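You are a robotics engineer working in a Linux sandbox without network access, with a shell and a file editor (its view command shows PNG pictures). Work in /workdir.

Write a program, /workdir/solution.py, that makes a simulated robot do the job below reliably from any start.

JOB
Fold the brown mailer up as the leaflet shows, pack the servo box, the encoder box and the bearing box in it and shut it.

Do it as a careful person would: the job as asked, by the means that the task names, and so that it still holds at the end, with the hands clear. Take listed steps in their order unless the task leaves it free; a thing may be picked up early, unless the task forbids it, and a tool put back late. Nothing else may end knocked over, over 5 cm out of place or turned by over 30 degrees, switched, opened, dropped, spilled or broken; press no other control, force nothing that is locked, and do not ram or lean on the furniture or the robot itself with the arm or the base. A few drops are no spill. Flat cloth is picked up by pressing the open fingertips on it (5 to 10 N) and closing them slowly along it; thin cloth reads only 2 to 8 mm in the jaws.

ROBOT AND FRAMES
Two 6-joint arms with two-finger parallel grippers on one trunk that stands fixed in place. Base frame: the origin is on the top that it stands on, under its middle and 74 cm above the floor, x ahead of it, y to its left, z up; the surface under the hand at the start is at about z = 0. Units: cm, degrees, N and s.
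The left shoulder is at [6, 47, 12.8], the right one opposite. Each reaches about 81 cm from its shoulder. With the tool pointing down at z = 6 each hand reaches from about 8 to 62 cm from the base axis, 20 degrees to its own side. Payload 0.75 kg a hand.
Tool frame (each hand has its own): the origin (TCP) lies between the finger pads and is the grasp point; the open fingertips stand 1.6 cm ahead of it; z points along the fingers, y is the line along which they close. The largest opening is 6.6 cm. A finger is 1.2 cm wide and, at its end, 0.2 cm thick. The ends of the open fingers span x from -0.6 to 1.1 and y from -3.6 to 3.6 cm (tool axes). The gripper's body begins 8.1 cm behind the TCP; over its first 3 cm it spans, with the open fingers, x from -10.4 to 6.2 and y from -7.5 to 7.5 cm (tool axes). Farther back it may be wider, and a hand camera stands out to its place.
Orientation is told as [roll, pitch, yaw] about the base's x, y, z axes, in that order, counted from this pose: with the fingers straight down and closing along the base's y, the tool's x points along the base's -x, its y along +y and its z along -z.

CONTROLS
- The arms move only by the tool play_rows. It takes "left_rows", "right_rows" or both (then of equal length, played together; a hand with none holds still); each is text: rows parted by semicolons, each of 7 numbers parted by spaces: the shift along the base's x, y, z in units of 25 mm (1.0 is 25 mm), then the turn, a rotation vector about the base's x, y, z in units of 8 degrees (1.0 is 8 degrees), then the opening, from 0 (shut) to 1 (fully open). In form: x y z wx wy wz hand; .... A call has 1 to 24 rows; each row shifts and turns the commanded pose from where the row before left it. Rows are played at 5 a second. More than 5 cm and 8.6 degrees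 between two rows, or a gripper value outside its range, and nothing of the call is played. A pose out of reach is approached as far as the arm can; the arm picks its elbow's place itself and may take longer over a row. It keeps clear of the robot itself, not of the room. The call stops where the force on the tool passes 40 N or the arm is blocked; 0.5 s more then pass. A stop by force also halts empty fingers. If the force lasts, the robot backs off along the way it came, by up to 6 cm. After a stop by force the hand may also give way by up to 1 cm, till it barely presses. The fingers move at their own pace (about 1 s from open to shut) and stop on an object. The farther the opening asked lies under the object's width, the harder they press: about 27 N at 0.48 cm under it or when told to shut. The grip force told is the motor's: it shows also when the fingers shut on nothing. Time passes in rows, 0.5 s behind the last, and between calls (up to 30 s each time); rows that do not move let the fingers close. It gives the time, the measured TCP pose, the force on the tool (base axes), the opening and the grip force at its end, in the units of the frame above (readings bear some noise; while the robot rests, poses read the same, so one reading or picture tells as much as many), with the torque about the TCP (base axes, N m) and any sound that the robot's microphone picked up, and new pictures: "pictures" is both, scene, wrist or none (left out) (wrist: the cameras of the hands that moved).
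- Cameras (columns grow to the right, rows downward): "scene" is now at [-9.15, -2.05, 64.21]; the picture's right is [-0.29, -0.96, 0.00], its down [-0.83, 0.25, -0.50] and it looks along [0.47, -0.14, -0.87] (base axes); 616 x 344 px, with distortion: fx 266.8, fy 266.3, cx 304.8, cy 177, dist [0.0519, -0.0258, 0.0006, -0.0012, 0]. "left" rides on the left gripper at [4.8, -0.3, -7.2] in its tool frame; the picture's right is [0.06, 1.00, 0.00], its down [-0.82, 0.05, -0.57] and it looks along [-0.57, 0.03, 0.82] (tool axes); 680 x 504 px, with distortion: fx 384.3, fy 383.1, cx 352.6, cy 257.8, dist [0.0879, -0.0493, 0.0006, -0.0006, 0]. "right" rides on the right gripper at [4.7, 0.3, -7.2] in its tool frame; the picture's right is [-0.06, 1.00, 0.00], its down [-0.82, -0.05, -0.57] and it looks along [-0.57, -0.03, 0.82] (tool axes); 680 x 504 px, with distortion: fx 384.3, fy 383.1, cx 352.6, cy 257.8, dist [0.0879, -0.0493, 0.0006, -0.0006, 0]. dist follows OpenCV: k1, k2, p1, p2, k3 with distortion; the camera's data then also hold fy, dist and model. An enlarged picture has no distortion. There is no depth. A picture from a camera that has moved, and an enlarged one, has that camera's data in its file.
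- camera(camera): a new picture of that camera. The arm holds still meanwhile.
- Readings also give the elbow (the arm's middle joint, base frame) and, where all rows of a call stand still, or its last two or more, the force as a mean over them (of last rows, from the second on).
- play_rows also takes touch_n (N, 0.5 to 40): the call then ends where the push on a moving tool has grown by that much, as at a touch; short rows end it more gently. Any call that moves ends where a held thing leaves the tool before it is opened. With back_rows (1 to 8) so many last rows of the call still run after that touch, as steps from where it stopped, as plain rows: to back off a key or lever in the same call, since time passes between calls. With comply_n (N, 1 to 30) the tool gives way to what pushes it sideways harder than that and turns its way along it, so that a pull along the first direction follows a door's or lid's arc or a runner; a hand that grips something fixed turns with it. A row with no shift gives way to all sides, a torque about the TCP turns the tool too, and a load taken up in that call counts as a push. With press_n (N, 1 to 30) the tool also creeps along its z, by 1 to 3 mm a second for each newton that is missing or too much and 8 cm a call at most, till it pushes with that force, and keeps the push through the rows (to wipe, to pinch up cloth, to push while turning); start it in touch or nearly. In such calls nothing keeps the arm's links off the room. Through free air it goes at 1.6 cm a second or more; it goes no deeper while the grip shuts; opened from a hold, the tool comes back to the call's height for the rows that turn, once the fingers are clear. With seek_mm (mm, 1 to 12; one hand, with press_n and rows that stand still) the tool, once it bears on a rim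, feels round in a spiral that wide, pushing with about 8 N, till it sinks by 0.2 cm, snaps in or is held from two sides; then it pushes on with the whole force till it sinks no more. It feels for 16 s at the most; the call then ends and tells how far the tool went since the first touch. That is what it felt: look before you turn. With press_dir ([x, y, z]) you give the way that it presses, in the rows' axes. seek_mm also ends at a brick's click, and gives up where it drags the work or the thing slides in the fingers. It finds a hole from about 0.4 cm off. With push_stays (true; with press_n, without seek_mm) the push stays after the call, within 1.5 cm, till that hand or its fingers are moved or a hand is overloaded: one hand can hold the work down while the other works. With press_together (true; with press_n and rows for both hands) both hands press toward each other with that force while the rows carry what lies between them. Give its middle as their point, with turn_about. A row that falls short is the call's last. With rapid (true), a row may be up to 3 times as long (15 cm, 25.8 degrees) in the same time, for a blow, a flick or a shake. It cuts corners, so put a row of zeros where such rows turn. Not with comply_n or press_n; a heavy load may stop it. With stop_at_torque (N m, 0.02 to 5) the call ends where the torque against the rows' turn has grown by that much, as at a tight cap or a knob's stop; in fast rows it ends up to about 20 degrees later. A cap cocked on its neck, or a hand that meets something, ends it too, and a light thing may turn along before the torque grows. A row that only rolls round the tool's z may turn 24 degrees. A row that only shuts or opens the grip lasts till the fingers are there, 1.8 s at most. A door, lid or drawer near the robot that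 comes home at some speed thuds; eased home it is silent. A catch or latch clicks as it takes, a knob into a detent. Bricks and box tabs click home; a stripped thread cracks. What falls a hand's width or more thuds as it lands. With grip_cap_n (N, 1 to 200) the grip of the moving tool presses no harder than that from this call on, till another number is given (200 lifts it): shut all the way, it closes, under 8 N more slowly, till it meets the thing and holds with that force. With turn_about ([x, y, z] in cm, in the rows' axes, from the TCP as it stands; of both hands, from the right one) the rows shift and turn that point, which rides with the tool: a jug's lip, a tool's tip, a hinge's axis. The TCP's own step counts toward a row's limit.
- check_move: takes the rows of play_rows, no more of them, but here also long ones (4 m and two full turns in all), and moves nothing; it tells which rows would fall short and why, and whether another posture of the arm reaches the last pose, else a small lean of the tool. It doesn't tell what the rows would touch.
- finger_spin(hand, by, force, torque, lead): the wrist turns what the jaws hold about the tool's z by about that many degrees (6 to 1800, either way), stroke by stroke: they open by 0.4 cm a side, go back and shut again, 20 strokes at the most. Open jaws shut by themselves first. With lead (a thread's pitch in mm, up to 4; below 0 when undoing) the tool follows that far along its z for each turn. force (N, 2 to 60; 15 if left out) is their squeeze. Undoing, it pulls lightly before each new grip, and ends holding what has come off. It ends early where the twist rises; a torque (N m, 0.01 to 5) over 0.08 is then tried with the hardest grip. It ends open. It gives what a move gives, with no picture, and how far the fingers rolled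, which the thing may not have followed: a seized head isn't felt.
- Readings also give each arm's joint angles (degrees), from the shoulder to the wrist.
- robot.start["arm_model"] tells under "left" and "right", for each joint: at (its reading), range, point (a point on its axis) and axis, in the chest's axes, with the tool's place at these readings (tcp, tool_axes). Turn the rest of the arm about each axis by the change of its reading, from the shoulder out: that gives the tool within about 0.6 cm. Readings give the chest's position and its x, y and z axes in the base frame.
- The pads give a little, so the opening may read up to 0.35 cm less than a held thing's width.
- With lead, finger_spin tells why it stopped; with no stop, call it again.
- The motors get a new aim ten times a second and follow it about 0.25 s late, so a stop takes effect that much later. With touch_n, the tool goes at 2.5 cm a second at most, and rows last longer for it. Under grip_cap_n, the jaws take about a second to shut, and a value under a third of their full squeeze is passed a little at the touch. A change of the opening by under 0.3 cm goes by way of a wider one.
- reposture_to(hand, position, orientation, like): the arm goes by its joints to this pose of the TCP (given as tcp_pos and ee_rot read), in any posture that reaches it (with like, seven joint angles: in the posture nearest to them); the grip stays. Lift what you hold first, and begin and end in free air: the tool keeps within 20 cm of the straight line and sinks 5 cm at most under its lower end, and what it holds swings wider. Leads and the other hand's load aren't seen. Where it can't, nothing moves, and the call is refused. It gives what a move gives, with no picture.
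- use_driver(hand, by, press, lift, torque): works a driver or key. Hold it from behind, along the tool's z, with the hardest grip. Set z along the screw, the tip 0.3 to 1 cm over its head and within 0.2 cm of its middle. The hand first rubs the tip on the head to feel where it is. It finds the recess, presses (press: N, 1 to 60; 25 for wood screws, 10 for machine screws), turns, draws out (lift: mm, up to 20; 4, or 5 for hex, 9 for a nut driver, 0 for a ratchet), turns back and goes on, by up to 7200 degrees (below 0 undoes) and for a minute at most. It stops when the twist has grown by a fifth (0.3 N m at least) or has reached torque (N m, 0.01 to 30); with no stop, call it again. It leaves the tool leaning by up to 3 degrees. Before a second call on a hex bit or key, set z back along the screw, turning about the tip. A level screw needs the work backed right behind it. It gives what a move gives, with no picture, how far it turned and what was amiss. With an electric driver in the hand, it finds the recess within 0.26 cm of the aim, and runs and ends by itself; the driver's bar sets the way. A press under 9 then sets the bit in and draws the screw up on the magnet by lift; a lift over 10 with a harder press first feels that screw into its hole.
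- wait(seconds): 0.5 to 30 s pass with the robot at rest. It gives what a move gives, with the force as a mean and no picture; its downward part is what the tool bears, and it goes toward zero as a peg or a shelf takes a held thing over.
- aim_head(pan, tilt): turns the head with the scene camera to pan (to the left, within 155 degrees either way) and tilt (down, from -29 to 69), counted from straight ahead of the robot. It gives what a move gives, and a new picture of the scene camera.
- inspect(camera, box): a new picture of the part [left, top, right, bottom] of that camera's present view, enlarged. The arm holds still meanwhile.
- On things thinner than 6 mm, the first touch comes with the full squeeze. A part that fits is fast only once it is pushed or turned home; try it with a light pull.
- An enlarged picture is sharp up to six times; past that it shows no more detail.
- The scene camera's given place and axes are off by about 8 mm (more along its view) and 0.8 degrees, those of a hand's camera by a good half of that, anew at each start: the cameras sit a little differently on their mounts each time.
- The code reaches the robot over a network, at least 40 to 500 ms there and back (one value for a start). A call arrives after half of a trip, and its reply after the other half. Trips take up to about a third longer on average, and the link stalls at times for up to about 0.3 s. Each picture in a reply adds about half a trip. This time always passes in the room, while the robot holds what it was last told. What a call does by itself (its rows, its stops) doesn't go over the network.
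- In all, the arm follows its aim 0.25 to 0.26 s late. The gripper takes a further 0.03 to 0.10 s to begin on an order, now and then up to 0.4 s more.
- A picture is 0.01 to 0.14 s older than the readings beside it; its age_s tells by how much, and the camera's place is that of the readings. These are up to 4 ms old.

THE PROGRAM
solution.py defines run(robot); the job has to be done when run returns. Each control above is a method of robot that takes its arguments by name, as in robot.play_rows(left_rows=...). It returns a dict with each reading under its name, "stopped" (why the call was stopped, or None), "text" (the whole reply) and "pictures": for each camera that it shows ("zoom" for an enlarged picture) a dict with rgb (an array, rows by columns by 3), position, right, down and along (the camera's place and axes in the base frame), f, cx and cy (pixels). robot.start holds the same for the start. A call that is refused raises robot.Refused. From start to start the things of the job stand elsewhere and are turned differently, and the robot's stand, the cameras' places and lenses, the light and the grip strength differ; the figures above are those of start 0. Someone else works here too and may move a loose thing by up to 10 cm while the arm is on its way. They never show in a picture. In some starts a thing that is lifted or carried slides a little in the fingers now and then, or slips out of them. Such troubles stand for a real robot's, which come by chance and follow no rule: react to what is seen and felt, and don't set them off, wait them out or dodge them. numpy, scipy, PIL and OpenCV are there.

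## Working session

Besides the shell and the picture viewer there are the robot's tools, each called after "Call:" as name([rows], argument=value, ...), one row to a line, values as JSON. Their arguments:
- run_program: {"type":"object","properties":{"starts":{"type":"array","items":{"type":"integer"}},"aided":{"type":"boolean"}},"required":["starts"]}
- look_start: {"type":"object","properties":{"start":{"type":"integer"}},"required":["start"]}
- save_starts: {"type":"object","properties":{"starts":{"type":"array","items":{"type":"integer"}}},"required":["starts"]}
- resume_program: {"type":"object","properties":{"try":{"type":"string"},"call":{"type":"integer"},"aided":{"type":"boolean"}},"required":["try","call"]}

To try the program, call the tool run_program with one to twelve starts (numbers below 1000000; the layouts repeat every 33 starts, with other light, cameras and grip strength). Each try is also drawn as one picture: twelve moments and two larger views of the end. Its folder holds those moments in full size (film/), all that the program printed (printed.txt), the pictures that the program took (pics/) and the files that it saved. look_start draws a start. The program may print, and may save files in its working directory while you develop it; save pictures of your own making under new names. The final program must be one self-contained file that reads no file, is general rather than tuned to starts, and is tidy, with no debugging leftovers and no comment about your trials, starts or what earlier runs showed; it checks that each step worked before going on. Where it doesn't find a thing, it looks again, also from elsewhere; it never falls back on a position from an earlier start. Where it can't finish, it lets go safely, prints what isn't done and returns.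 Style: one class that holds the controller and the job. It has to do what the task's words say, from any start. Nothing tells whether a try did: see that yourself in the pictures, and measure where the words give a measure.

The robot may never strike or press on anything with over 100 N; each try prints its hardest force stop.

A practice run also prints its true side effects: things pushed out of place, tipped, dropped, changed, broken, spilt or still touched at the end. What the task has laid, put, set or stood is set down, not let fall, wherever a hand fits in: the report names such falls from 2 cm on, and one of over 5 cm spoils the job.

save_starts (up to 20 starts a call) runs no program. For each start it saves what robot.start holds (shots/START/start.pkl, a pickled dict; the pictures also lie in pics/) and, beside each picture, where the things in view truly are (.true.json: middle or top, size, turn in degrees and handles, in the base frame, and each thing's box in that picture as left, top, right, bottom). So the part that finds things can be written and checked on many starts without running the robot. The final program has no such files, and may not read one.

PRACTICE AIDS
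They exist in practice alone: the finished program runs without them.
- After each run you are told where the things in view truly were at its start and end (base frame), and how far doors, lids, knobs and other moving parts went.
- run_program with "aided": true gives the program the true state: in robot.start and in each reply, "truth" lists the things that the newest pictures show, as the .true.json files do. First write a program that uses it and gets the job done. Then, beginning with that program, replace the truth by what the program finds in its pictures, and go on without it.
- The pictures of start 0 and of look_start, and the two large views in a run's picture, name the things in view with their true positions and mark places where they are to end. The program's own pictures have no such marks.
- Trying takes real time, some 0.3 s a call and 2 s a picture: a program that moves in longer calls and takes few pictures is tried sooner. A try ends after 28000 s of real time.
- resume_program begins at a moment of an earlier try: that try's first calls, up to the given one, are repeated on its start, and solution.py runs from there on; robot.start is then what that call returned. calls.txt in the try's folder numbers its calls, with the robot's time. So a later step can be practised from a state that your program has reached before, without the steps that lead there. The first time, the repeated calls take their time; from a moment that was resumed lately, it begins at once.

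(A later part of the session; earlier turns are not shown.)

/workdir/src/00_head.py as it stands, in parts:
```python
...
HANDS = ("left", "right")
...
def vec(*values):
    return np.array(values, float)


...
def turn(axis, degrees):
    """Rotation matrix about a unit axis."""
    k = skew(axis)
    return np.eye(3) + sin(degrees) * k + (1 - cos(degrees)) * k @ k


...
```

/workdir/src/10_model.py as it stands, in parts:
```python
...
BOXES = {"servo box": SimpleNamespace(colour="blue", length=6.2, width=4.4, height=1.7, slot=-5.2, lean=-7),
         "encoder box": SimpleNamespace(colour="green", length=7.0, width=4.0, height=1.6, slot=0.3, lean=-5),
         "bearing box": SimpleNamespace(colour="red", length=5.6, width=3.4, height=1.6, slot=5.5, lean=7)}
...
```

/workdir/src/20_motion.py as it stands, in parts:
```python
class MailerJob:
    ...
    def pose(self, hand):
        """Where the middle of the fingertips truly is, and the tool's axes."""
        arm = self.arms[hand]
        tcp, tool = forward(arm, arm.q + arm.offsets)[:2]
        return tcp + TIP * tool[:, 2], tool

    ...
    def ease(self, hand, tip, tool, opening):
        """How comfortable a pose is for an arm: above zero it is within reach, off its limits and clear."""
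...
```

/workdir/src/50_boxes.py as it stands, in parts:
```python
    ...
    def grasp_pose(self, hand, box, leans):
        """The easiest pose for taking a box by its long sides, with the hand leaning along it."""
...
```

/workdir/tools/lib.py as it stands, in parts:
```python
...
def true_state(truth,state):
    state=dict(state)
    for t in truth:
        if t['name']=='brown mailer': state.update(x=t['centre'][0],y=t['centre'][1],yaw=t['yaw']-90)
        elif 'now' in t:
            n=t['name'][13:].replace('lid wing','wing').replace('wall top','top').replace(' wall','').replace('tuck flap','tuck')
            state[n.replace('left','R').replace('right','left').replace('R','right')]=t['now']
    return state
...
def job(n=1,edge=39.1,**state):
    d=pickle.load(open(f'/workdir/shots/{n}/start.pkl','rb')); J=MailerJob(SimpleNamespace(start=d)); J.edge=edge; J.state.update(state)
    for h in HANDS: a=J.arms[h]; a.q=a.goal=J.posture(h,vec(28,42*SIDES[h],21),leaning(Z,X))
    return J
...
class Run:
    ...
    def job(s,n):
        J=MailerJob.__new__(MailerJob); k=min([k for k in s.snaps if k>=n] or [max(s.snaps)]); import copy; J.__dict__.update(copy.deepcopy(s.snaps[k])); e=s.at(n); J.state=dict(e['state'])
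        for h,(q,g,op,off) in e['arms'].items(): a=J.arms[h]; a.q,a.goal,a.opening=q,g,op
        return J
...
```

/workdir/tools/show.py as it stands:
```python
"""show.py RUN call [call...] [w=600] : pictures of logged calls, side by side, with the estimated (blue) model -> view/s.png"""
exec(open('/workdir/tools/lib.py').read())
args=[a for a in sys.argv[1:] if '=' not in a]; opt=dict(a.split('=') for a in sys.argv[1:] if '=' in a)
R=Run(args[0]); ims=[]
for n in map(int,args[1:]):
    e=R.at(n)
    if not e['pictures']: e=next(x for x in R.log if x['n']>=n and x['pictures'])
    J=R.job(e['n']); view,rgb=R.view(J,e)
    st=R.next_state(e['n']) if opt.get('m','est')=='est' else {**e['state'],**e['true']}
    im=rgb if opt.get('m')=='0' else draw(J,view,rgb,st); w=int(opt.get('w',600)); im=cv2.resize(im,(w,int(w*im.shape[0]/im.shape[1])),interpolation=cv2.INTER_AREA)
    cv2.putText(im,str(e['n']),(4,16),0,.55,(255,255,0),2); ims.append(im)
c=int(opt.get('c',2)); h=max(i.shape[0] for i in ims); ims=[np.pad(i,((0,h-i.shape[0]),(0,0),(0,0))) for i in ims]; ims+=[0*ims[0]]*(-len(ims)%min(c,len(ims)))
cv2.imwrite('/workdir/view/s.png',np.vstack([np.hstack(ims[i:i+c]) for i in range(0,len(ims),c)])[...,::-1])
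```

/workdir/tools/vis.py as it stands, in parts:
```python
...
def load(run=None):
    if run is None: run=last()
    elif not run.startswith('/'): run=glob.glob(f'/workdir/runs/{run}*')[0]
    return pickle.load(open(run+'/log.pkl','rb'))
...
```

```bash
cd /workdir && cat > /tmp/pins.py <<'E'
exec(open('/workdir/tools/lib.py').read())
import collections
out=collections.defaultdict(list)
for r in sys.argv[1:]:
    R=Run(r); cur={}
    for e in R.log:
        for h in HANDS:
            if h+'_rows' in e['args']:
                if h in cur:
                    c=cur.pop(h)
                    if len(c['f'])>2: out[c['key']].append('%s %d-%d q2=%d'%(r[9:],min(c['f']),max(c['f']),c['q']))
                if e['args'].get('push_stays') and 'pin' in e['who']:
                    T=e['true']; J=R.job(e['n']); tip=(J.pose(h)[0]-vec(T['x'],T['y'],0))@turn(Z,T['yaw'])
                    cur[h]=dict(key=(h,int(round(tip[1]/4)*4), int(T['left inner']>60)+int(T['right inner']>60), int(T['front']>60)),f=[],q=e[h+'_joint angles'][3])
            elif h in cur and h+'_force' in e and not e.get('stopped') and not cur[h].get('dead'): cur[h]['f'].append(np.linalg.norm(e[h+'_force']))
            elif h in cur and e.get('stopped'): cur[h]['dead']=1
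for k,v in out.items(): print(k,' | '.join(v))
E
python3 /tmp/pins.py 063_start7 063_start10 063_start11 063_start18 063_start3 059_start15 059_start19 059_start1
```

```text
('right', 4, 0, 0) 7 25-28 q2=106 | 10 25-26 q2=108 | 11 24-26 q2=108 | 18 24-26 q2=106 | 3 23-25 q2=91 | 15 23-25 q2=91 | 19 23-25 q2=91 | 1 23-25 q2=93
('right', -16, 0, 0) 7 0-4 q2=154 | 10 30-33 q2=155 | 11 29-35 q2=154 | 18 29-34 q2=154 | 3 27-31 q2=140 | 15 28-30 q2=139 | 19 27-29 q2=142 | 1 28-30 q2=142
('left', 16, 0, 0) 10 25-31 q2=113 | 11 25-30 q2=113 | 18 25-28 q2=111 | 3 23-28 q2=103 | 15 24-29 q2=103 | 19 22-30 q2=103 | 1 24-30 q2=104
('right', -4, 0, 1) 10 23-27 q2=102 | 11 22-26 q2=102 | 18 23-27 q2=102 | 3 24-27 q2=98 | 15 24-26 q2=98 | 19 23-26 q2=99 | 1 21-26 q2=99
('left', 4, 0, 1) 10 24-26 q2=102 | 10 22-26 q2=97 | 11 22-27 q2=104 | 11 22-27 q2=99 | 18 24-27 q2=102 | 18 23-28 q2=97 | 3 23-26 q2=99 | 3 22-24 q2=81 | 15 23-27 q2=98 | 15 22-27 q2=81 | 19 23-28 q2=99 | 19 22-26 q2=83 | 1 23-27 q2=99 | 1 21-27 q2=83
('left', 4, 1, 1) 10 22-28 q2=99 | 18 23-27 q2=100 | 18 23-27 q2=100
('right', -4, 1, 1) 10 23-25 q2=98 | 11 22-25 q2=98 | 3 22-24 q2=81 | 15 23-25 q2=81 | 19 22-26 q2=82
('right', 0, 2, 1) 10 24-26 q2=100 | 11 23-25 q2=99 | 3 23-25 q2=98 | 15 23-25 q2=99 | 19 24-26 q2=99
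('left', 4, 2, 1) 10 23-28 q2=103 | 11 23-26 q2=103 | 3 22-26 q2=102 | 15 23-27 q2=102 | 19 23-27 q2=103
('right', -4, 2, 1) 11 23-28 q2=99
```

```bash
cd /workdir && grep -v "clear the" runs/063_start18/trace.txt | cut -c1-130 | sed -n 2,45p; python3 tools/cl.py 063_start18 86 135 | cut -c1-200
```

```text
#52 calibrated True edge 34.0 [ 0.1 -0.  -0.3] [ 0.  -0.   0.1  0.5 -0.5 -0.9] [-1.  -0.3 -0.1  2.1  1.1 -0.7] real=257
#52 == 1 clear_table
#70    measure x=21.2 y=-5.9 yaw=18  
#87    measure x=21.2 y=-5.9 yaw=18  
#104    measure x=21.2 y=-5.9 yaw=18  
#104 == 2 raise_walls
#104 lift the back wall t=205 real=376
#104 slide the blank t=205 real=376
#112 STOP ['drag', 'lift_back_wall'] in row 5 (left hand): the force on the tool passed its limit at 40 N (the rea
#112 TROUBLE stopped in row 5 (left hand): the force on the tool passed its limit at 40 N (the readings are from  ['act', 'play']
#119    ensure x=21.3 y=-5.8 yaw=18  
#119 slide the blank t=232 real=424
#127 STOP ['drag', 'lift_back_wall'] in row 5 (left hand): the force on the tool passed its limit at 40 N (the rea
#127 TROUBLE stopped in row 5 (left hand): the force on the tool passed its limit at 40 N (the readings are from  ['act', 'play']
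#134    ensure x=21.3 y=-5.7 yaw=18  
#134 slide the blank t=253 real=463
#142 STOP ['drag', 'lift_back_wall'] in row 4 (left hand): the force on the tool passed its limit at 40 N (the rea
#142 TROUBLE stopped in row 4 (left hand): the force on the tool passed its limit at 40 N (the readings are from  ['act', 'play']
#149    ensure x=21.3 y=-5.8 yaw=18  
#149 slide the blank t=274 real=501
#157 STOP ['drag', 'lift_back_wall'] in row 5 (left hand): the force on the tool passed its limit at 40 N (the rea
#157 TROUBLE stopped in row 5 (left hand): the force on the tool passed its limit at 40 N (the readings are from  ['act', 'play']
#164    ensure x=21.4 y=-5.8 yaw=18  
#164 TROUBLE could not slide the blank ['lift_back_wall', 'drag', 'ensure', 'ensure']
#165    measure_b x=21.4 y=-5.8 yaw=18 back=0 LbackE=2(+2) RbackE=-0  
#165 lift the back wall t=295 real=540
#165 slide the blank t=295 real=540
#173 STOP ['drag', 'lift_back_wall'] in row 5 (left hand): the force on the tool passed its limit at 40 N (the rea
#173 TROUBLE stopped in row 5 (left hand): the force on the tool passed its limit at 40 N (the readings are from  ['act', 'play']
#180    ensure x=21.4 y=-5.8 yaw=18  
#180 slide the blank t=317 real=577
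#190    act x=28.8 y=-18.2 yaw=6  
#192    act x=29.4 y=-19.3 yaw=3  
#194    act x=29.4 y=-19.6 yaw=2  
#201    ensure x=29.3 y=-19.6 yaw=2  
#219    pin x=29.4 y=-20.1 yaw=2  
#229    measure_b x=29.6 y=-20.5 yaw=5 back=48(-3) LbackE=11(+3) RbackE=-18(-18) sup 0.82 
#229 fold the back wall up t=426 real=767
#229 slide the blank t=426 real=767
#241    act x=26.5 y=-13.5 yaw=-5 RbackE!0 sup 0.82 
#243    act x=25.5 y=-12.0 yaw=-9 RbackE!0 sup 0.81 
#245    act x=25.3 y=-11.7 yaw=-10 RbackE!0 sup 0.81 
#252    ensure x=25.2 y=-11.7 yaw=-10 RbackE!0 sup 0.81 
#259    pin x=25.3 y=-11.5 yaw=-10 RbackE!0 sup 0.82 
86 look/spot_boxe camera  
87 look/look_at inspect  
88 go/pick  l[-6.9 35.3 9.7] miss[0.2 -0.2 0.2] F[-2 -1 8] op6.6  
89 pick/move_one  l[-7.1 35.5 9.6] miss[-0.1 0.0 0.0] F[-1 -2 7] op6.6  
90 look/pick camera  
91 pick/move_one  l[-7.5 32.9 4.3] miss[0.1 0.0 0.2] F[-2 -2 7] op6.6  
92 look/pick camera  
93 pick/move_one  l[-7.5 33.0 3.1] miss[0.1 0.0 0.1] F[1 -2 8] op6.6  
94 pick/move_one  l[-7.6 33.0 0.6] miss[-0.1 0.0 0.1] F[-1 -3 8] op6.6  
95 pick/move_one  l[-7.5 32.9 0.6] miss[0.1 -0.0 0.0] F[-2 1 10] op3.3  
96 pick/move_one  l[-7.4 33.1 4.9] miss[0.1 0.1 -0.1] F[2 -2 -11] op3.3  
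97 go/move_one  l[21.4 43.9 5.0] miss[-0.1 -0.0 -0.0] F[12 -8 -2] op3.3  
98 set_down/move_one  l[21.6 44.0 1.9] miss[0.1 0.1 0.1] F[0 -3 8] op3.3  
99 set_down/move_one  l[21.6 43.9 0.7] miss[0.0 -0.0 0.1] F[2 -1 8] op3.3  
100 set_down/move_one  l[21.5 43.9 0.6] miss[-0.0 -0.0 0.0] F[2 -0 7] op4.8  
101 back_out/move_one  l[21.4 43.9 6.5] miss[-0.1 0.0 -0.0] F[1 -0 -11] op4.8  
102 go/stand_by  l[21.5 43.4 20.9] miss[0.1 0.0 -0.1] F[2 0 -9] op4.8  
103 look/spot_boxe camera  
104 look/look_at inspect  
105 go/press  l[-1.4 12.5 5.6] miss[0.0 0.0 0.2] F[2 15 0] op0.0  
106 press/drag  l[-1.4 12.5 2.0] miss[-0.0 -0.0 0.1] F[-0 -3 6] op0.0  
107 press/drag  l[-1.4 12.4 1.1] miss[0.0 -0.1 0.1] F[-1 -4 6] op0.0  
108 go/press  r[-1.6 -8.5 5.5] miss[-0.1 0.0 0.1] F[1 0 7] op0.0  
109 press/drag  r[-1.4 -8.5 1.9] miss[0.1 0.0 -0.0] F[1 1 6] op0.0  
110 press/drag  r[-1.6 -8.5 1.0] miss[-0.1 0.0 -0.0] F[-0 2 6] op0.0  
111 press/drag 5 l[-1.6 11.9 0.3] miss[-0.0 -0.7 -0.7] F[-1 -4 12] op0.0 r[-1.5 -8.6 0.4] miss[0.3 0.3 -0.6] F[4 4 8] op0.0  
112 drag/lift_back 5 l[-1.6 11.6 0.4] miss[-5.0 9.1 -0.5] F[1 -3 0] op0.0 r[-1.5 -8.6 0.4] miss[-0.4 9.9 -0.6] F[-0 -0 1] op0.0 STOP 
113 back_out/let_go 1 l[-1.6 11.6 0.3] miss[-0.1 -0.0 -0.1] F[-1 -6 8] op0.0  
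114 back_out/let_go  l[-1.6 12.1 1.2] miss[0.1 0.4 -0.6] F[1 1 -10] op0.0  
115 back_out/let_go  l[-1.4 14.9 9.9] miss[0.1 0.4 -0.4] F[1 0 -11] op0.0  
116 back_out/let_go 1 r[-1.5 -8.6 0.4] miss[0.0 0.0 0.0] F[-2 -2 9] op0.0  
117 back_out/let_go  r[-1.5 -8.8 1.3] miss[-0.1 -0.2 -0.6] F[1 -1 -9] op0.0  
118 back_out/let_go  r[-2.6 -9.9 10.6] miss[-0.0 -0.1 -0.1] F[3 1 -9] op0.0  
119 look/look_at inspect  
120 go/press  l[-1.4 12.5 5.4] miss[-0.0 0.0 0.0] F[1 14 0] op0.0  
121 press/drag  l[-1.3 12.3 1.9] miss[0.1 -0.2 -0.0] F[0 -5 6] op0.0  
122 press/drag  l[-1.5 12.3 1.0] miss[-0.0 -0.1 0.0] F[-0 -5 7] op0.0  
123 go/press  r[-1.7 -8.5 5.4] miss[-0.2 0.1 0.0] F[1 1 5] op0.0  
124 press/drag  r[-1.5 -8.5 1.9] miss[-0.1 0.1 -0.0] F[1 2 5] op0.0  
125 press/drag  r[-1.4 -8.6 0.9] miss[0.0 -0.0 -0.1] F[1 0 6] op0.0  
126 press/drag 5 l[-1.4 12.0 0.3] miss[0.0 -0.7 -0.7] F[-2 -7 11] op0.0 r[-1.5 -8.2 0.4] miss[0.2 0.5 -0.6] F[4 3 5] op0.0  
127 drag/lift_back 5 l[-1.4 12.0 0.3] miss[-4.9 9.4 -0.7] F[1 2 3] op0.1 r[-1.4 -8.3 0.4] miss[-0.4 10.2 -0.6] F[2 1 4] op0.0 STOP 
128 back_out/let_go 1 l[-1.5 11.9 0.4] miss[-0.1 -0.1 0.0] F[-2 0 5] op0.0  
129 back_out/let_go  l[-1.4 12.2 1.1] miss[0.0 0.3 -0.7] F[-0 2 -11] op0.0  
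130 back_out/let_go  l[-1.2 14.7 10.4] miss[0.0 0.0 -0.0] F[-1 1 -11] op0.0  
131 back_out/let_go 1 r[-1.4 -8.3 0.4] miss[0.0 0.0 -0.0] F[-5 -4 4] op0.0  
132 back_out/let_go  r[-1.6 -8.4 1.4] miss[-0.2 -0.1 -0.5] F[-1 0 -9] op0.0  
133 back_out/let_go  r[-2.4 -9.6 10.7] miss[0.1 -0.1 -0.1] F[-0 1 -8] op0.0  
134 look/look_at inspect  
135 go/press  l[-1.4 12.5 5.5] miss[0.1 0.0 0.1] F[3 15 0] op0.0  
```

```bash
cd /workdir && for s in 063_start18 063_start10 063_start11 063_start3; do echo "-- $s"; awk '/== 4/,/== 5/' runs/$s/trace.txt | cut -c1-150; done
```

```text
-- 063_start18
#426 == 4 raise_sides
#426 set the walls upright t=895 real=1517
#441    measure_e x=30.1 y=2.9 yaw=3 back=89(-3) front=94(+2) RbackE=88 RfrontE=90  
#441 lock the right side wall t=948 real=1612
#452    pin x=29.7 y=3.4 yaw=3  
#478    measure_s x=29.3 y=4.1 yaw=2 Router=51 Rtop=28(-14) Rinner=76(+10)  
#478 lock the right side wall t=1027 real=1779
#485    pin x=29.3 y=3.9 yaw=2 Rtop!42 Rinner!66  
#488 STOP ['roll_side', 'raise_sides'] in row 2 (right hand): the force on the tool passed its limit at 46 N (the re
#488 TROUBLE stopped in row 2 (right hand): the force on the tool passed its limit at 46 N (the readings are from ['<lambda>', 'roll_side', 'move', 'p
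#496    measure_s x=29.4 y=3.9 yaw=2 Router=52(-32) Rtop=49(+7) Rinner=57(-9) sup 0.83 
#496 lock the right side wall t=1074 real=1870
#503    pin x=29.4 y=3.8 yaw=2  
#524    measure_s x=29.2 y=4.1 yaw=2 Router=91 Rtop=64(-6) Rinner=80(-29)  
#524 lock the right side wall t=1145 real=1985
#531    pin x=29.3 y=3.9 yaw=1 Rinner!109  
#551    measure_s x=29.1 y=4.3 yaw=1 Router=52 Rtop=50(+8) Rinner=58(-9) sup 0.83 
#552 END x=29 y=4 yaw=1 tilt=0 Rinner=67 RfrontE=89 LfrontE=90 Rtop=42 Router=51 front=91 Louter=-0 Ltop=0 Linner=0 RbackE=87 LbackE=90 back=88 Rwing=
-- 063_start10
#362 == 4 raise_sides
#362 set the walls upright t=979 real=1591
#377    measure_e x=30.0 y=2.7(+0.5) yaw=3 back=92 front=92 RbackE=91 RfrontE=90  
#377 lock the right side wall t=1038 real=1695
#388    pin x=29.6 y=3.2(+0.4) yaw=3  
#413    measure_s x=29.4 y=3.5(+0.4) yaw=2 Router=90 Rtop=83(+8) Rinner=105  
#413 lock the right side wall t=1134 real=1852
#419 HEARD click, click
#425    measure_s x=29.4 y=3.3(+0.4) yaw=2 Router=89 Rtop=65(-15) Rinner=80(-19)  
#425 lock the right side wall t=1157 real=1888
#432    pin x=29.4 y=3.3(+0.5) yaw=2 Rtop!80 Rinner!99  
#452    measure_s x=29.3 y=3.6(+0.5) yaw=1 Router=90 Rtop=82(+5) Rinner=105(+3)  
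#452 lock the right side wall t=1224 real=2002
#464    measure_s x=29.4 y=3.4(+0.5) yaw=0 Router=90 Rtop=82(+5) Rinner=105(+3)  
#464 lock the left side wall t=1248 real=2037
#464 move the mailer t=1248 real=2037
#469    act x=29.3 y=3.4(+0.4) yaw=0  TILT 1
#473    ensure x=29.8 y=-3.2(+0.5) yaw=-3  
#480    pin x=29.9 y=-3.1(+0.5) yaw=-2  
#487 STOP ['roll_side', 'raise_sides'] in row 7 (left hand): the held thing left the tool; the commanded pose is now
#488 STOP ['roll_side', 'raise_sides'] in row 1 (left hand): the held thing left the tool; the commanded pose is now
#492 HEARD click, click
#502    measure_s x=29.6 y=-3.7(+0.4) yaw=-2 Louter=88 Ltop=83 Linner=105(+8)  
#502 == 5 fold_lid_flaps
-- 063_start11
#369 == 4 raise_sides
#369 set the walls upright t=906 real=1476
#384    measure_e x=29.5 y=3.3(-0.3) yaw=2 back=92 front=93 RbackE=90 RfrontE=91  
#384 lock the right side wall t=960 real=1574
#395    pin x=29.3 y=3.8(-0.3) yaw=3  
#420    measure_s x=29.0 y=4.1(-0.3) yaw=2 Router=90 Rtop=73(+2) Rinner=113(+6)  
#420 lock the right side wall t=1045 real=1720
#432    measure_s x=29.0 y=4.1(-0.3) yaw=2 Router=89 Rtop=83(+5) Rinner=104(+3)  
#432 lock the left side wall t=1064 real=1749
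#432 move the mailer t=1064 real=1749
#437    act x=28.8 y=4.0(-0.3) yaw=1  
#441    ensure x=29.5 y=-3.5(-0.4) yaw=-3  
#448    pin x=29.6 y=-3.4(-0.3) yaw=-3  
#455 STOP ['roll_side', 'raise_sides'] in row 7 (left hand): the held thing left the tool; the commanded pose is now
#460 HEARD click, click
#470    measure_s x=29.3 y=-3.9(-0.3) yaw=-2 Louter=90 Ltop=64(-16) Linner=80(-19)  
#470 lock the left side wall t=1146 real=1888
#477    pin x=29.3 y=-3.8(-0.3) yaw=-2 Ltop!80 Linner!100  
#497    measure_s x=29.2 y=-4.2(-0.3) yaw=-1 Louter=91 Ltop=82 Linner=104(+8) sup 0.84 
#497 lock the left side wall t=1205 real=1988
#510    measure_s x=29.3 y=-4.2(-0.4) yaw=-1 Louter=90 Ltop=82 Linner=104(+8) sup 0.84 
#510 == 5 fold_lid_flaps
-- 063_start3
#360 == 4 raise_sides
#360 set the walls upright t=797 real=1374
#375    measure_e x=31.1(+0.4) y=2.2 yaw=4 back=92 front=92 RbackE=89(-2) RfrontE=89  
#375 lock the right side wall t=849 real=1466
#375 move the mailer t=849 real=1466
#384    act x=31.2(+0.4) y=2.8 yaw=4  
#388    ensure x=35.1(+0.4) y=0.2 yaw=2  
#395    pin x=35.1(+0.4) y=0.2 yaw=2  
#402 STOP ['roll_side', 'raise_sides'] in row 7 (right hand): the held thing left the tool; the commanded pose is no
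#407 HEARD click, click
#417    measure_s x=34.7(+0.4) y=0.7 yaw=2 Router=89 Rtop=83(+3) Rinner=104(+5)  
#417 lock the left side wall t=934 real=1614
#417 move the mailer t=934 real=1614
#423    act x=34.7(+0.4) y=0.7 yaw=2  
#427    ensure x=35.3(+0.5) y=-0.3 yaw=-4  
#434    pin x=35.3(+0.4) y=-0.3 yaw=-3  
#441 STOP ['roll_side', 'raise_sides'] in row 7 (left hand): the held thing left the tool; the commanded pose is now
#446 HEARD click, click
#456    measure_s x=35.1(+0.4) y=-0.9 yaw=-3 Louter=87(-2) Ltop=83(+2) Linner=104(+7)  
#456 == 5 fold_lid_flaps
```

```bash
cd /workdir && python3 tools/cl.py 063_start18 452 474 | cut -c1-210; echo; python3 tools/cl.py 063_start3 395 411 | cut -c1-210; echo;  python3 tools/cl.py 063_start10 388 408 | cut -c1-210
```

```text
452 look/look_at inspect  
453 go/roll_side  r[9.1 -27.2 8.0] miss[0.0 -0.1 0.0] F[-14 -1 2] op0.0  
454 roll_side/raise_sid  r[8.4 -26.6 -2.6] miss[0.0 -0.0 0.0] F[4 -1 4] op0.0  
455 roll_side/raise_sid  r[5.3 -24.2 0.3] miss[0.0 0.0 0.3] F[14 3 -10] op0.0 Rinner=2 Rtop=2 Router=5  
456 roll_side/raise_sid  r[1.3 -13.1 10.2] miss[0.1 -0.0 0.0] F[-9 -8 5] op0.0 Rinner=5 Rtop=5 Router=75 RbackE=89  
457 roll_side/raise_sid  r[1.2 -12.6 12.6] miss[-0.0 -0.0 -0.0] F[1 -2 -10] op0.0 Rtop=4 Router=80  
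458 roll_side/raise_sid  r[1.4 -8.4 7.0] miss[0.2 0.2 1.1] F[-6 -11 9] op5.2 Rinner=25 Rtop=68 Router=90  
459 roll_side/raise_sid  r[1.4 -9.3 4.7] miss[0.3 0.0 0.6] F[4 8 5] op3.5 Rinner=65 Rtop=75  
460 roll_side/raise_sid  r[1.0 -9.2 1.7] miss[-0.1 0.2 0.2] F[1 3 6] op4.0 Rinner=77 Rtop=78 Router=88  
461 roll_side/raise_sid  r[1.2 -10.5 1.6] miss[0.0 0.0 -0.4] F[13 21 -6] op0.8 Rinner=110 Rtop=70  
462 rub_down/roll_side  r[1.3 -10.4 2.2] miss[-0.1 -0.1 -0.2] F[3 6 -12] op0.9  
463 rub_down/roll_side  r[1.5 -10.4 0.4] miss[0.2 -0.1 0.3] F[1 1 9] op0.9 Rinner=107 Rtop=74  
464 rub_down/roll_side  r[1.2 -10.4 2.1] miss[-0.2 -0.1 -0.3] F[1 1 -14] op0.9 Rinner=110 Rtop=70  
465 rub_down/roll_side  r[1.3 -10.5 0.7] miss[0.2 -0.1 0.6] F[2 0 13] op0.9  
466 rub_down/roll_side  r[1.0 -10.5 2.2] miss[-0.1 -0.1 -0.2] F[1 -0 -13] op0.9 Rtop=68 Router=90  
467 rub_down/roll_side  r[1.3 -10.5 1.0] miss[0.3 -0.1 0.9] F[0 -2 15] op0.9 Rtop=70  
468 rub_down/roll_side  r[0.9 -10.3 0.7] miss[-0.2 0.1 -0.1] F[-6 -8 -1] op1.3 Rtop=68  
469 rub_down/roll_side  r[1.2 -10.5 0.9] miss[0.1 -0.1 0.1] F[3 6 -8] op4.0 Rinner=101 Rtop=66  
470 roll_side/raise_sid  r[2.4 -10.4 10.5] miss[-0.1 -0.0 0.5] F[0 1 -7] op4.0 Rinner=66 Rtop=43 Router=51  
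471 back_out/stand_by 1 l[1.5 3.7 0.2] miss[0.6 -0.8 -0.8] F[-3 3 10] op0.0 RbackE=87  
472 back_out/stand_by  l[1.4 4.0 0.3] miss[-0.3 0.9 -1.4] F[-1 -1 -8] op0.0 x=29.2 y=4.2  
473 back_out/stand_by  l[2.2 5.3 9.0] miss[-0.2 0.5 -1.6] F[-2 2 -9] op0.0  
474 go/stand_by  l[0.8 37.7 20.7] miss[0.0 -0.1 -0.3] F[11 -4 7] op0.0  

395 look/look_at inspect  
396 go/roll_side  r[9.2 -27.1 8.1] miss[0.0 0.0 0.1] F[1 1 4] op0.0  
397 roll_side/raise_sid  r[8.4 -26.7 -2.7] miss[0.0 -0.0 -0.1] F[4 -1 4] op0.0  
398 roll_side/raise_sid  r[5.5 -24.2 0.2] miss[0.1 0.1 0.2] F[19 1 -9] op0.0 Router=6 Rtop=3 Rinner=2  
399 roll_side/raise_sid  r[2.0 -12.9 10.3] miss[0.2 -0.0 0.1] F[-11 -6 4] op0.0 yaw=1 Router=77 Rtop=5 Rinner=4  
400 roll_side/raise_sid  r[1.9 -12.5 12.6] miss[0.0 -0.1 -0.1] F[-1 -2 -10] op0.0 Router=81  
401 roll_side/raise_sid  r[2.0 -8.6 6.2] miss[0.2 -0.2 0.3] F[-9 -15 2] op5.2 Router=90 Rtop=91 Rinner=10  
402 roll_side/raise_sid  r[2.1 -9.6 4.7] miss[0.5 -0.4 0.6] F[-2 -2 -2] op3.6 Rtop=98 Rinner=41 STOP 
403 roll_side/raise_sid  r[1.9 -9.3 4.2] miss[0.3 -0.1 0.1] F[-12 -17 4] op3.6  
404 roll_side/raise_sid  r[1.4 -9.2 1.3] miss[-0.1 0.0 -0.2] F[2 3 7] op3.9 Rinner=56  
405 roll_side/raise_sid  r[1.5 -10.7 1.6] miss[0.1 -0.3 -0.4] F[9 12 -8] op0.9 Rtop=70 Rinner=110  
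406 rub_down/roll_side  r[1.4 -10.6 1.8] miss[-0.1 -0.3 -0.6] F[4 1 -14] op0.9  
407 rub_down/roll_side  r[1.5 -10.6 1.4] miss[-0.0 -0.3 1.3] F[-4 -10 26] op0.9 Rtop=80 Rinner=100  click, click
408 rub_down/roll_side  r[1.4 -10.4 0.4] miss[-0.1 -0.1 -0.4] F[8 6 12] op1.2  
409 rub_down/roll_side  r[1.4 -10.4 0.5] miss[-0.1 -0.1 -0.3] F[6 6 -7] op4.0  
410 roll_side/raise_sid  r[2.9 -10.5 9.8] miss[-0.1 -0.2 -0.2] F[-12 -12 -5] op4.0  
411 back_out/stand_by 1 l[1.4 4.3 0.2] miss[-0.2 0.3 0.0] F[-6 8 7] op0.0 x=34.4  

388 look/look_at inspect  
389 go/roll_side  r[9.2 -26.4 8.1] miss[0.0 0.0 0.1] F[-19 -1 2] op0.0  
390 roll_side/raise_sid  r[8.7 -25.8 -2.4] miss[0.2 0.1 0.2] F[5 -1 5] op0.0  
391 roll_side/raise_sid  r[5.4 -23.5 0.3] miss[0.1 0.1 0.3] F[17 3 -10] op0.0 Router=6 Rtop=3 Rinner=2  
392 roll_side/raise_sid  r[1.3 -12.6 10.2] miss[-0.1 -0.1 -0.0] F[-11 -9 5] op0.0 Router=77 Rtop=5 Rinner=4  
393 roll_side/raise_sid  r[1.2 -12.0 12.4] miss[-0.2 -0.0 -0.2] F[-1 -3 -11] op0.0 Router=81  
394 roll_side/raise_sid  r[1.5 -8.1 6.2] miss[0.3 -0.1 0.3] F[-10 -15 1] op5.2 Router=90 Rtop=68 Rinner=36  
395 roll_side/raise_sid  r[1.6 -8.9 4.7] miss[0.4 -0.2 0.6] F[7 10 5] op3.5 Rinner=72  
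396 roll_side/raise_sid  r[1.3 -8.7 1.8] miss[0.1 0.1 0.3] F[3 3 10] op4.0 Rtop=85 Rinner=67  
397 roll_side/raise_sid  r[1.4 -10.1 1.8] miss[0.2 -0.2 -0.2] F[13 20 -8] op0.9 Rtop=69 Rinner=111  
398 rub_down/roll_side  r[1.3 -10.2 1.9] miss[0.1 -0.2 -0.5] F[5 1 -18] op0.9  
399 rub_down/roll_side  r[1.5 -10.2 0.5] miss[0.3 -0.2 0.4] F[2 -2 10] op0.9 Rtop=78 Rinner=102  
400 rub_down/roll_side  r[1.2 -10.1 1.7] miss[-0.3 -0.3 -0.7] F[0 -1 -11] op0.9 yaw=1 Rtop=75 Rinner=105  
401 rub_down/roll_side  r[1.5 -10.1 0.8] miss[0.3 -0.3 0.7] F[1 -2 16] op0.9  
402 rub_down/roll_side  r[1.3 -10.2 1.6] miss[-0.1 -0.3 -0.8] F[1 -1 -11] op0.9  
403 rub_down/roll_side  r[1.7 -10.2 1.0] miss[0.2 -0.3 0.9] F[-0 -6 20] op0.9  
404 rub_down/roll_side  r[1.3 -10.0 0.4] miss[-0.2 -0.2 -0.4] F[-9 -14 -2] op1.3  
405 rub_down/roll_side  r[1.5 -9.8 1.2] miss[0.0 0.0 0.4] F[2 2 -7] op4.0  
406 roll_side/raise_sid  r[2.9 -9.8 10.1] miss[-0.0 0.0 0.1] F[-1 -0 -9] op4.0  
407 back_out/stand_by 1 l[1.2 4.3 0.1] miss[0.4 -0.8 -0.9] F[-5 4 6] op0.0  
408 back_out/stand_by  l[1.1 4.7 0.5] miss[-0.1 0.7 -1.2] F[0 -0 -9] op0.0 y=3.1  
```

```bash
cd /workdir && cat > /tmp/rolls.py <<'E'
exec(open('/workdir/tools/lib.py').read())
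for r in sys.argv[1:]:
    R=Run(r); L=R.log
    for i,e in enumerate(L):
        if e['who'][:2]==['go','roll_side'] and L[i+1]['who'][0]=='roll_side':
            h='left' if 'left_rows' in e['args'] else 'right'; T=e['true']; s='%s %s #%d f%.1f b%.1f ears %.0f %.0f lid %.0f:'%(r[9:],h[0],e['n'],T['front'],T['back'],T[h+' front ear'],T[h+' back ear'],T['lid'])
            for x in L[i+5:i+16]:
                if x['who'][0] not in('roll_side','rub_down'): break
                t=x['true']; s+=' %.0f/%.0f%s'%(t[h+' top'],t[h+' inner'],'C' if x.get('heard') else '')
                if x is L[i+5] or x is L[i+6]: s+='(f%.0f b%.0f)'%(t['front'],t['back'])
            print(s)
E
python3 /tmp/rolls.py 063_start10 063_start11 063_start18 063_start3 059_start15 059_start19 059_start1
```

```text
10 r #389 f92.0 b90.8 ears 91 90 lid 0: 68/36(f91 b91) 68/72(f91 b91) 85/67 69/111 69/111 78/102 75/105 76/105 74/106 75/105 75/105
10 r #433 f90.9 b90.5 ears 90 90 lid 0: 78/102(f91 b90) 78/103(f91 b90) 78/102 78/102 78/102 77/102 77/102 77/102
10 l #481 f90.9 b90.5 ears 88 89 lid -0: 88/10(f91 b90) 98/36(f91 b90) 97/34 98/58 70/110 70/110 82/98C 82/97 82/97 82/97
11 r #396 f92.0 b91.4 ears 89 90 lid 0: 67/26(f92 b91) 73/68(f91 b91) 78/77 69/111 69/111 70/110 70/110 71/109 71/109 72/108 72/107
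11 l #449 f87.9 b90.8 ears 88 91 lid 0: 90/11(f88 b91) 99/30(f88 b91) 100/41 99/57 70/110 70/110 80/100C 80/100 80/100 80/100
11 l #478 f87.9 b90.8 ears 90 90 lid 0: 84/96(f88 b91) 84/96(f88 b91) 84/96 84/97 84/97 83/96 83/96 83/96
18 r #453 f92.0 b90.8 ears 89 87 lid -4: 68/25(f92 b90) 75/65(f91 b90) 78/77 70/110 70/110 74/107 70/110 71/109 68/112 70/110 68/109
18 r #486 f91.0 b89.7 ears 89 87 lid -4:
18 r #504 f90.8 b88.9 ears 89 87 lid -4: 68/112(f91 b89) 71/109(f91 b89) 69/111 71/109 68/112 70/110 70/109 70/109 70/109
18 r #532 f90.8 b88.7 ears 90 87 lid -4: 71/109(f91 b89) 68/112(f91 b89) 70/110 68/112 69/111 68/109 64/100 43/67
3 r #396 f89.6 b91.2 ears 89 91 lid 0: 91/10(f90 b91) 98/41(f90 b91) 99/42 99/56 70/110 70/110 80/100C 80/99 80/99 80/99
3 l #435 f89.6 b90.9 ears 88 89 lid 0: 92/10(f90 b91) 99/36(f90 b91) 99/41 99/56 71/110 71/109 82/99C 82/98 82/98 82/98
15 r #391 f89.4 b90.2 ears 90 89 lid 0: 92/10(f89 b90) 100/36(f89 b90) 99/52 71/110 73/107 73/107 78/101 78/101 78/101 78/101
15 l #440 f89.4 b90.0 ears 89 88 lid 0: 92/9(f89 b90) 99/35(f89 b90) 100/42 99/54 70/110 80/101C 80/101 80/100 80/99 80/99 80/99
19 r #391 f89.5 b90.2 ears 88 91 lid 0: 91/10(f89 b90) 100/36(f89 b90) 99/53 70/110 71/110 71/110 76/103 77/103 77/102 77/102
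19 l #440 f89.4 b90.2 ears 90 90 lid 0: 92/10(f89 b90) 100/35(f89 b90) 99/53 70/110 71/110 71/109 77/102 77/102 77/102 78/102
1 r #398 f89.1 b91.0 ears 90 89 lid 0: 90/10(f89 b91) 99/33(f89 b91) 99/52 70/110 70/110 70/110 69/110 71/104 71/104 71/104
1 r #437 f89.1 b90.7 ears 89 88 lid 0:
```

```bash
cd /workdir && cat > /tmp/car.py <<'E'
exec(open('/workdir/tools/lib.py').read())
for r in sys.argv[1:]:
    R=Run(r); L=R.log; s=''; n=0
    for i,e in enumerate(L):
        if 'carry' in e['who'] and e['call']=='play_rows' and 'right_rows' in e['args'] and e['who'][0] in('carry','go'):
            T=e['true']; J=R.job(e['n']); tip,tool=J.pose('right'); Rm=turn(Z,T['yaw']); p=(tip-vec(T['x'],T['y'],0))@Rm; z=tool[:,2]@Rm
            if e['who'][0]=='go':
                if s: print(s)
                n+=1; s='%s #%d x%.0f f%.1f:'%(r[9:],e['n'],T['x'],T['front'])
                if n>4: s=''; break
            else: s+=' %.1f(%.2f,%.1f)'%(T['front'],p[0],np.degrees(np.arcsin(-z[0])))
    print(s)
E
python3 /tmp/car.py 063_start10 063_start11 063_start3 059_start15 059_start19 | cut -c1-170
```

```text
10 #259 x24 f93.7: 93.7(6.19,-0.1) 93.7(7.04,-0.4) 89.4(6.76,0.2) 90.1(6.65,-0.5) 90.0(6.75,-0.2) 90.0(8.83,-0.5)
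10 #313 x30 f82.6: 82.6(7.91,0.2) 82.6(6.81,0.4) 89.1(6.73,0.5) 89.4(6.62,0.2) 89.4(6.79,0.1) 89.4(8.78,0.1)
10 #465 x29 f90.9: 90.9(6.58,0.4) 90.9(6.68,0.4) 90.9(6.61,0.9) 90.9(6.62,-0.0) 90.9(6.63,0.0) 90.9(8.50,0.2)
10 #504 x30 f90.8: 90.8(6.65,0.5) 90.8(6.63,0.5) 90.8(6.67,0.1) 90.8(6.60,0.3) 90.8(6.54,0.2) 90.8(8.48,0.3)

11 #268 x24 f95.0: 95.0(5.84,-0.1) 95.0(6.62,-0.2) 89.7(6.59,-0.6) 89.6(6.77,-0.3) 89.6(6.78,-0.6) 89.6(8.72,-0.4)
11 #319 x29 f83.8: 83.8(7.59,-0.2) 83.8(6.70,-0.1) 89.3(6.75,-0.2) 89.9(6.92,-0.5) 89.9(7.06,-0.3) 89.9(9.00,-0.3)
11 #433 x29 f90.9: 90.9(6.36,-0.6) 90.9(6.64,-0.5) 90.7(6.80,0.1) 87.8(6.73,-0.6) 87.9(6.67,-0.3) 87.9(8.61,-0.3)
11 #512 x29 f87.9: 87.9(6.62,-0.6) 87.9(6.72,-0.3) 89.1(6.71,-1.0) 89.4(6.78,-0.5) 89.4(6.74,-0.5) 89.4(8.70,-0.4)

3 #263 x28 f94.5: 94.5(6.42,-0.2) 94.5(7.24,-0.2) 89.8(6.95,-0.3) 89.9(6.89,-0.1) 90.0(6.92,0.1) 90.0(8.99,-0.0)
3 #314 x30 f83.3: 83.3(8.01,-0.2) 83.3(7.19,0.0) 89.5(6.96,-0.2) 90.4(6.98,-0.2) 90.4(7.03,-0.3) 90.4(9.11,-0.6)
3 #380 x30 f92.0: 92.0(7.16,0.0) 92.0(7.49,0.1) 89.7(6.98,-0.3) 89.6(6.92,0.1) 89.6(7.15,-0.6) 89.6(8.98,-0.3)
3 #418 x34 f89.6:

15 #258 x28 f95.1: 95.1(6.61,0.0) 95.1(7.35,-0.0) 89.5(7.24,0.2) 88.3(7.09,0.1) 88.3(7.13,0.4) 88.3(9.14,0.3)
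15 #309 x30 f83.4: 83.4(8.35,0.2) 83.4(7.51,0.3) 89.1(7.15,-0.0) 89.6(7.04,-0.1) 89.6(7.03,0.4) 89.6(9.25,-0.1)
15 #375 x30 f92.0: 92.0(7.11,-0.0) 92.0(7.63,0.3) 89.8(7.08,-0.6) 89.4(7.09,0.1) 89.4(7.35,-0.3) 89.4(9.33,-0.1)
15 #423 x34 f89.4:

19 #257 x27 f95.1: 95.1(6.26,0.4) 95.1(7.26,0.3) 89.9(7.00,-0.3) 90.0(7.05,-0.1) 90.0(6.95,-0.2) 90.0(8.83,-0.1)
19 #308 x30 f83.9: 83.9(7.97,0.5) 83.9(7.15,0.5) 89.5(7.06,-0.1) 89.7(7.07,0.2) 89.7(7.06,0.2) 89.7(9.03,0.0)
19 #375 x31 f92.0: 92.0(6.95,-0.4) 92.0(7.26,-0.3) 89.8(7.06,0.0) 89.5(7.11,0.5) 89.5(7.31,0.3) 89.5(9.22,0.2)
19 #423 x34 f89.4:
```

```bash
cd /workdir && cat > /tmp/bk.py <<'E'
exec(open('/workdir/tools/lib.py').read())
for r in sys.argv[1:]:
    R=Run(r); L=R.log; s=r[9:]; last=None
    first=next(e['n'] for e in L if 'front_wall' in ' '.join(e['who']))-8
    for e in L:
        T=e['true']
        if e['n']>first and (last is None or abs(T['back']-last)>.45): s+=' %d%s:%.1f'%(e['n'],e['who'][0][:6],T['back']); last=T['back']
        if 'rub_down' in e['who'] or T['right top']>60: break
    print(s[-330:]); print()
E
python3 /tmp/bk.py 063_start10 063_start11 063_start18 063_start3 059_start15
```

```text
10 221go:90.6 256back_o:89.9 265carry:89.4 281overfo:90.0 282overfo:86.3 283overfo:84.8 284overfo:81.9 285overfo:81.0 311back_o:81.5 335fold_e:82.6 336overfo:90.6 337overfo:86.0 338overfo:84.2 343overfo:82.3 371square:92.0 379back_o:91.0

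11 230go:89.4 271carry:88.9 290overfo:90.6 291overfo:86.4 292overfo:85.4 293overfo:84.5 294overfo:83.5 298overfo:82.3 341fold_e:83.0 342overfo:91.3 343overfo:86.0 344overfo:85.0 346overfo:84.4 350overfo:81.5 378square:92.0 386back_o:91.4 400roll_s:90.9

18 289go:86.1 299overfo:86.9 329carry:86.3 332carry:85.8 348overfo:88.5 349overfo:84.5 350overfo:83.4 351overfo:82.8 352overfo:81.8 356overfo:80.3 394press:80.8 401fold_e:90.7 403overfo:85.1 405overfo:83.5 406overfo:81.3 407overfo:80.4 408overfo:79.8 409overfo:79.3 435square:92.0 442back_o:91.1 456roll_s:90.5

3 226go:87.5 285overfo:90.8 286overfo:86.6 287overfo:85.2 288overfo:82.0 317carry:82.5 335fold_e:84.8 336overfo:91.6 337overfo:85.8 338overfo:84.7 339overfo:83.1 341overfo:82.5 344overfo:82.0 369square:92.0 383carry:91.4 400roll_s:90.9

15 221go:83.9 262look:83.4 280overfo:86.2 281overfo:81.9 288overfo:78.9 332overfo:87.6 333overfo:84.4 334overfo:83.3 335overfo:82.3 339overfo:81.5 364square:92.0 372back_o:91.4 378carry:90.6 394roll_s:90.1
```

```bash
cd /workdir && python3 tools/cl.py 063_start18 485 520 | cut -c1-190 | grep -v "press/\|back_out\|look"; python3 tools/show.py 063_start10 423 424 w=600; cp view/s.png view/s1.png
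```

```text
486 go/roll_side  r[0.9 -17.8 8.9] miss[0.0 0.1 -0.0] F[12 6 -4] op6.6  
487 roll_side/raise_sid  r[1.1 -8.7 7.6] miss[0.1 0.3 2.9] F[-13 -20 24] op4.2 RfrontE=97 Router=90  
488 roll_side/raise_sid  r[0.9 -9.1 7.7] miss[0.0 0.3 3.6] F[-8 -12 -3] op5.2 RfrontE=91 Router=84 STOP 
493 go/peer  r[4.9 -22.1 14.8] miss[-0.0 -0.0 -0.1] F[15 5 -3] op6.6  
497 go/press  l[1.0 4.1 12.3] miss[-0.1 -0.0 -0.2] F[-10 16 -5] op0.0 Router=51  
504 go/roll_side  r[0.9 -17.7 8.7] miss[-0.0 0.2 -0.1] F[11 6 -3] op6.6  
505 roll_side/raise_sid  r[1.1 -9.1 4.6] miss[0.1 0.0 -0.1] F[-8 -15 1] op3.9 Rinner=84 Rtop=55 Router=90  
506 roll_side/raise_sid  r[1.1 -9.3 4.3] miss[0.1 0.1 0.2] F[10 15 -1] op3.6 Rinner=87 Rtop=57  
507 roll_side/raise_sid  r[1.1 -9.3 1.3] miss[0.1 0.1 -0.2] F[2 2 6] op3.9 Rinner=96 Rtop=62  
508 roll_side/raise_sid  r[0.9 -10.5 1.5] miss[-0.0 0.1 -0.5] F[8 15 -11] op0.8 Rinner=112 Rtop=68  
509 rub_down/roll_side  r[1.0 -10.5 1.6] miss[-0.2 0.0 -0.8] F[2 4 -15] op0.9  
510 rub_down/roll_side  r[1.4 -10.5 0.3] miss[0.2 0.0 0.2] F[-0 0 12] op0.9 Rinner=109 Rtop=71  
511 rub_down/roll_side  r[1.1 -10.4 1.9] miss[-0.1 0.0 -0.5] F[1 2 -13] op0.9 y=3.7 Rinner=111 Rtop=69  
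512 rub_down/roll_side  r[1.5 -10.4 0.5] miss[0.3 0.0 0.4] F[1 -1 12] op0.9 Rinner=109 Rtop=71  
513 rub_down/roll_side  r[1.2 -10.5 1.9] miss[-0.1 -0.1 -0.5] F[1 -0 -12] op0.9 Rinner=112 Rtop=68  
514 rub_down/roll_side  r[1.6 -10.5 0.7] miss[0.3 -0.1 0.6] F[-2 -6 15] op0.9 Rinner=110 Rtop=70  
515 rub_down/roll_side  r[1.3 -10.3 0.9] miss[0.0 0.1 0.1] F[9 14 -5] op1.3  
516 rub_down/roll_side  r[1.3 -10.6 0.5] miss[-0.0 -0.2 -0.3] F[-3 -4 3] op4.0  
517 roll_side/raise_sid  r[2.9 -10.4 10.2] miss[0.1 -0.0 0.2] F[1 0 -8] op4.0  
```

View /workdir/view/s1.png

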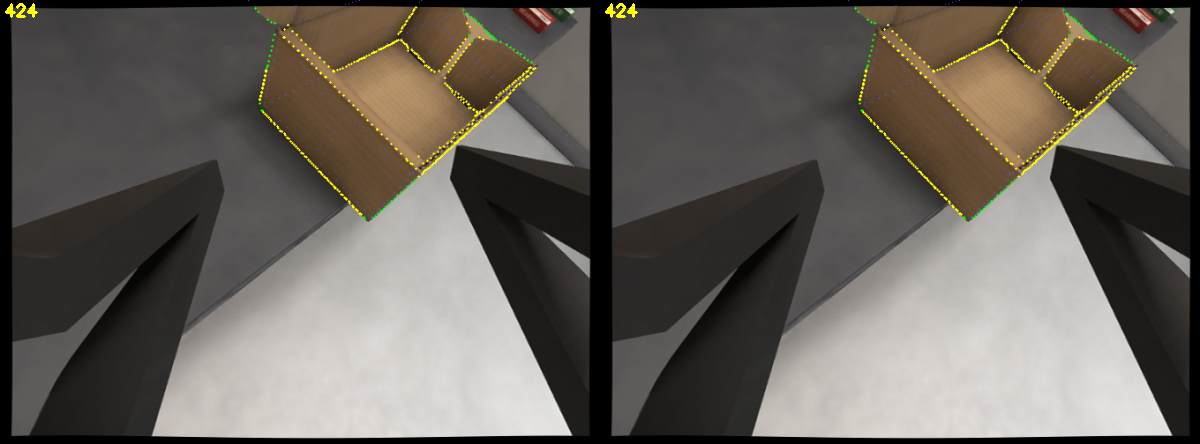

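```bash
cd /workdir
cut -c1-200 runs/063_start4/trace.txt | sed -n 2,16p; python3 - <<'E'
exec(open('/workdir/tools/lib.py').read())
np.set_printoptions(precision=1)
EDGES=dict(enumerate((39.9,39.1,39.3,39.5,34.4,39.1,38.3,34.3,39.2,38.7,34,33.8,39.1,38.9,38.7,39.3,39.5,38.9,33.6,38.8)))
for n in range(20):
    T=json.load(open(glob.glob(f'/workdir/shots/{n}/pics/*scene.true.json')[0])); T=T if isinstance(T,list) else T.get('things',T)
    J=job(n,EDGES[n]); J.state=true_state(T,J.state); s=''
    for t in T:
        if t['name'] in BOXES:
            b=SimpleNamespace(place=vec(*t['centre'][:2],0),yaw=t['yaw']); h='left' if b.place[1]>0 else 'right'
            o=(b.place-J.arms[h].points[1])[:2]; r=np.linalg.norm(o)
            tip,tool=J.grasp_pose(h,b,(0,15,-15,30,-30)); e=J.ease(h,tip+2*Z,tool,6.6)
            s+=' | %s(%.0f,%.0f)'%(t['name'][0],*b.place[:2])+(' r%.0f a%.0f e%.1f'%(r,abs((b.yaw-np.degrees(np.arctan2(o[1],o[0]))+90)%180-90),e) if r<24 or e<2 else '')
    print(n,s)
E
```

```text
#51 calibrated True edge 34.0 [ 0.1 -0.1  0.2] [ 0.7 -0.   0.2 -2.  -0.6  1. ] [ 0.7  0.2 -0.5 -1.5 -0.1  1.4] real=263
#51 == 1 clear_table
#52 clear the boxes away t=142 real=267
#69    measure x=22.1 y=-3.2 yaw=-5  
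#69 clear the boxes away t=167 real=308
#75 SHORT ['pick', 'move_one'] right row 1 (row 1: the arm would meet the robot's body; short by 0.6 cm and
#76 SHORT ['pick', 'move_one'] right row 1 (row 1: the arm would meet the robot's body; short by 0.8 cm and
#76 TROUBLE the right hand falls short of its way ['move_one', 'pick', 'move', 'play']
#80    measure x=22.1 y=-3.2 yaw=-5  
#80 clear the boxes away t=180 real=330
#86 SHORT ['pick', 'move_one'] right row 1 (row 1: the arm would meet the robot's body; short by 0.9 cm and
#87 SHORT ['pick', 'move_one'] right row 1 (row 1: the arm would meet the robot's body; short by 0.7 cm and
#87 TROUBLE the right hand falls short of its way ['move_one', 'pick', 'move', 'play']
#91    measure x=22.1 y=-3.2 yaw=-5  
#91 clear the boxes away t=193 real=351
0  | s(24,-42) r19 a6 e3.0 | e(29,24) | b(13,21)
1  | s(28,-51) r22 a59 e3.0 | e(32,18) | b(2,20)
2  | s(25,-49) r19 a84 e1.6 | e(10,16) | b(31,26)
3  | s(20,-45) r14 a39 e-1.7 | e(23,25) | b(10,32) r15 a53 e-1.3
4  | s(20,-36) r18 a85 e0.3 | e(19,28) r23 a64 e3.0 | b(27,29)
5  | s(21,-43) r16 a1 e2.1 | e(33,24) | b(18,31) r20 a47 e3.0
6  | s(28,-53) r22 a43 e3.0 | e(6,30) r17 a42 e0.8 | b(28,29)
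7  | s(24,-35) r22 a11 e3.0 | e(27,41) r22 a30 e3.0 | b(31,26)
8  | s(30,-43) | e(32,28) | b(14,22)
9  | s(23,-52) r18 a50 e1.8 | e(9,21) | b(21,29) r23 a1 e3.0
10  | s(21,-48) r15 a52 e-1.7 | e(25,36) r22 a59 e3.0 | b(17,22)
11  | s(21,-36) r19 a57 e2.3 | e(20,28) r24 a33 e3.0 | b(11,34) r14 a80 e-3.4
12  | s(33,-42) | e(16,34) r16 a49 e-0.0 | b(27,26)
13  | s(22,-51) r16 a63 e-0.8 | e(24,34) r22 a60 e3.0 | b(17,25)
14  | s(25,-44) r19 a78 e1.8 | e(24,34) r22 a26 e3.0 | b(35,19)
15  | s(6,-31) r16 a51 e-0.8 | e(24,26) | b(2,24) r23 a23 e3.0
16  | s(23,-51) r17 a57 e0.4 | e(33,32) | b(9,31) r16 a18 e1.1
17  | s(28,-39) r23 a19 e3.0 | e(19,30) r21 a73 e3.0 | b(6,19)
18  | s(21,-46) r15 a16 e0.7 | e(22,30) r24 a17 e3.0 | b(4,23)
19  | s(21,-46) r15 a53 e-1.6 | e(32,26) | b(10,20)
```

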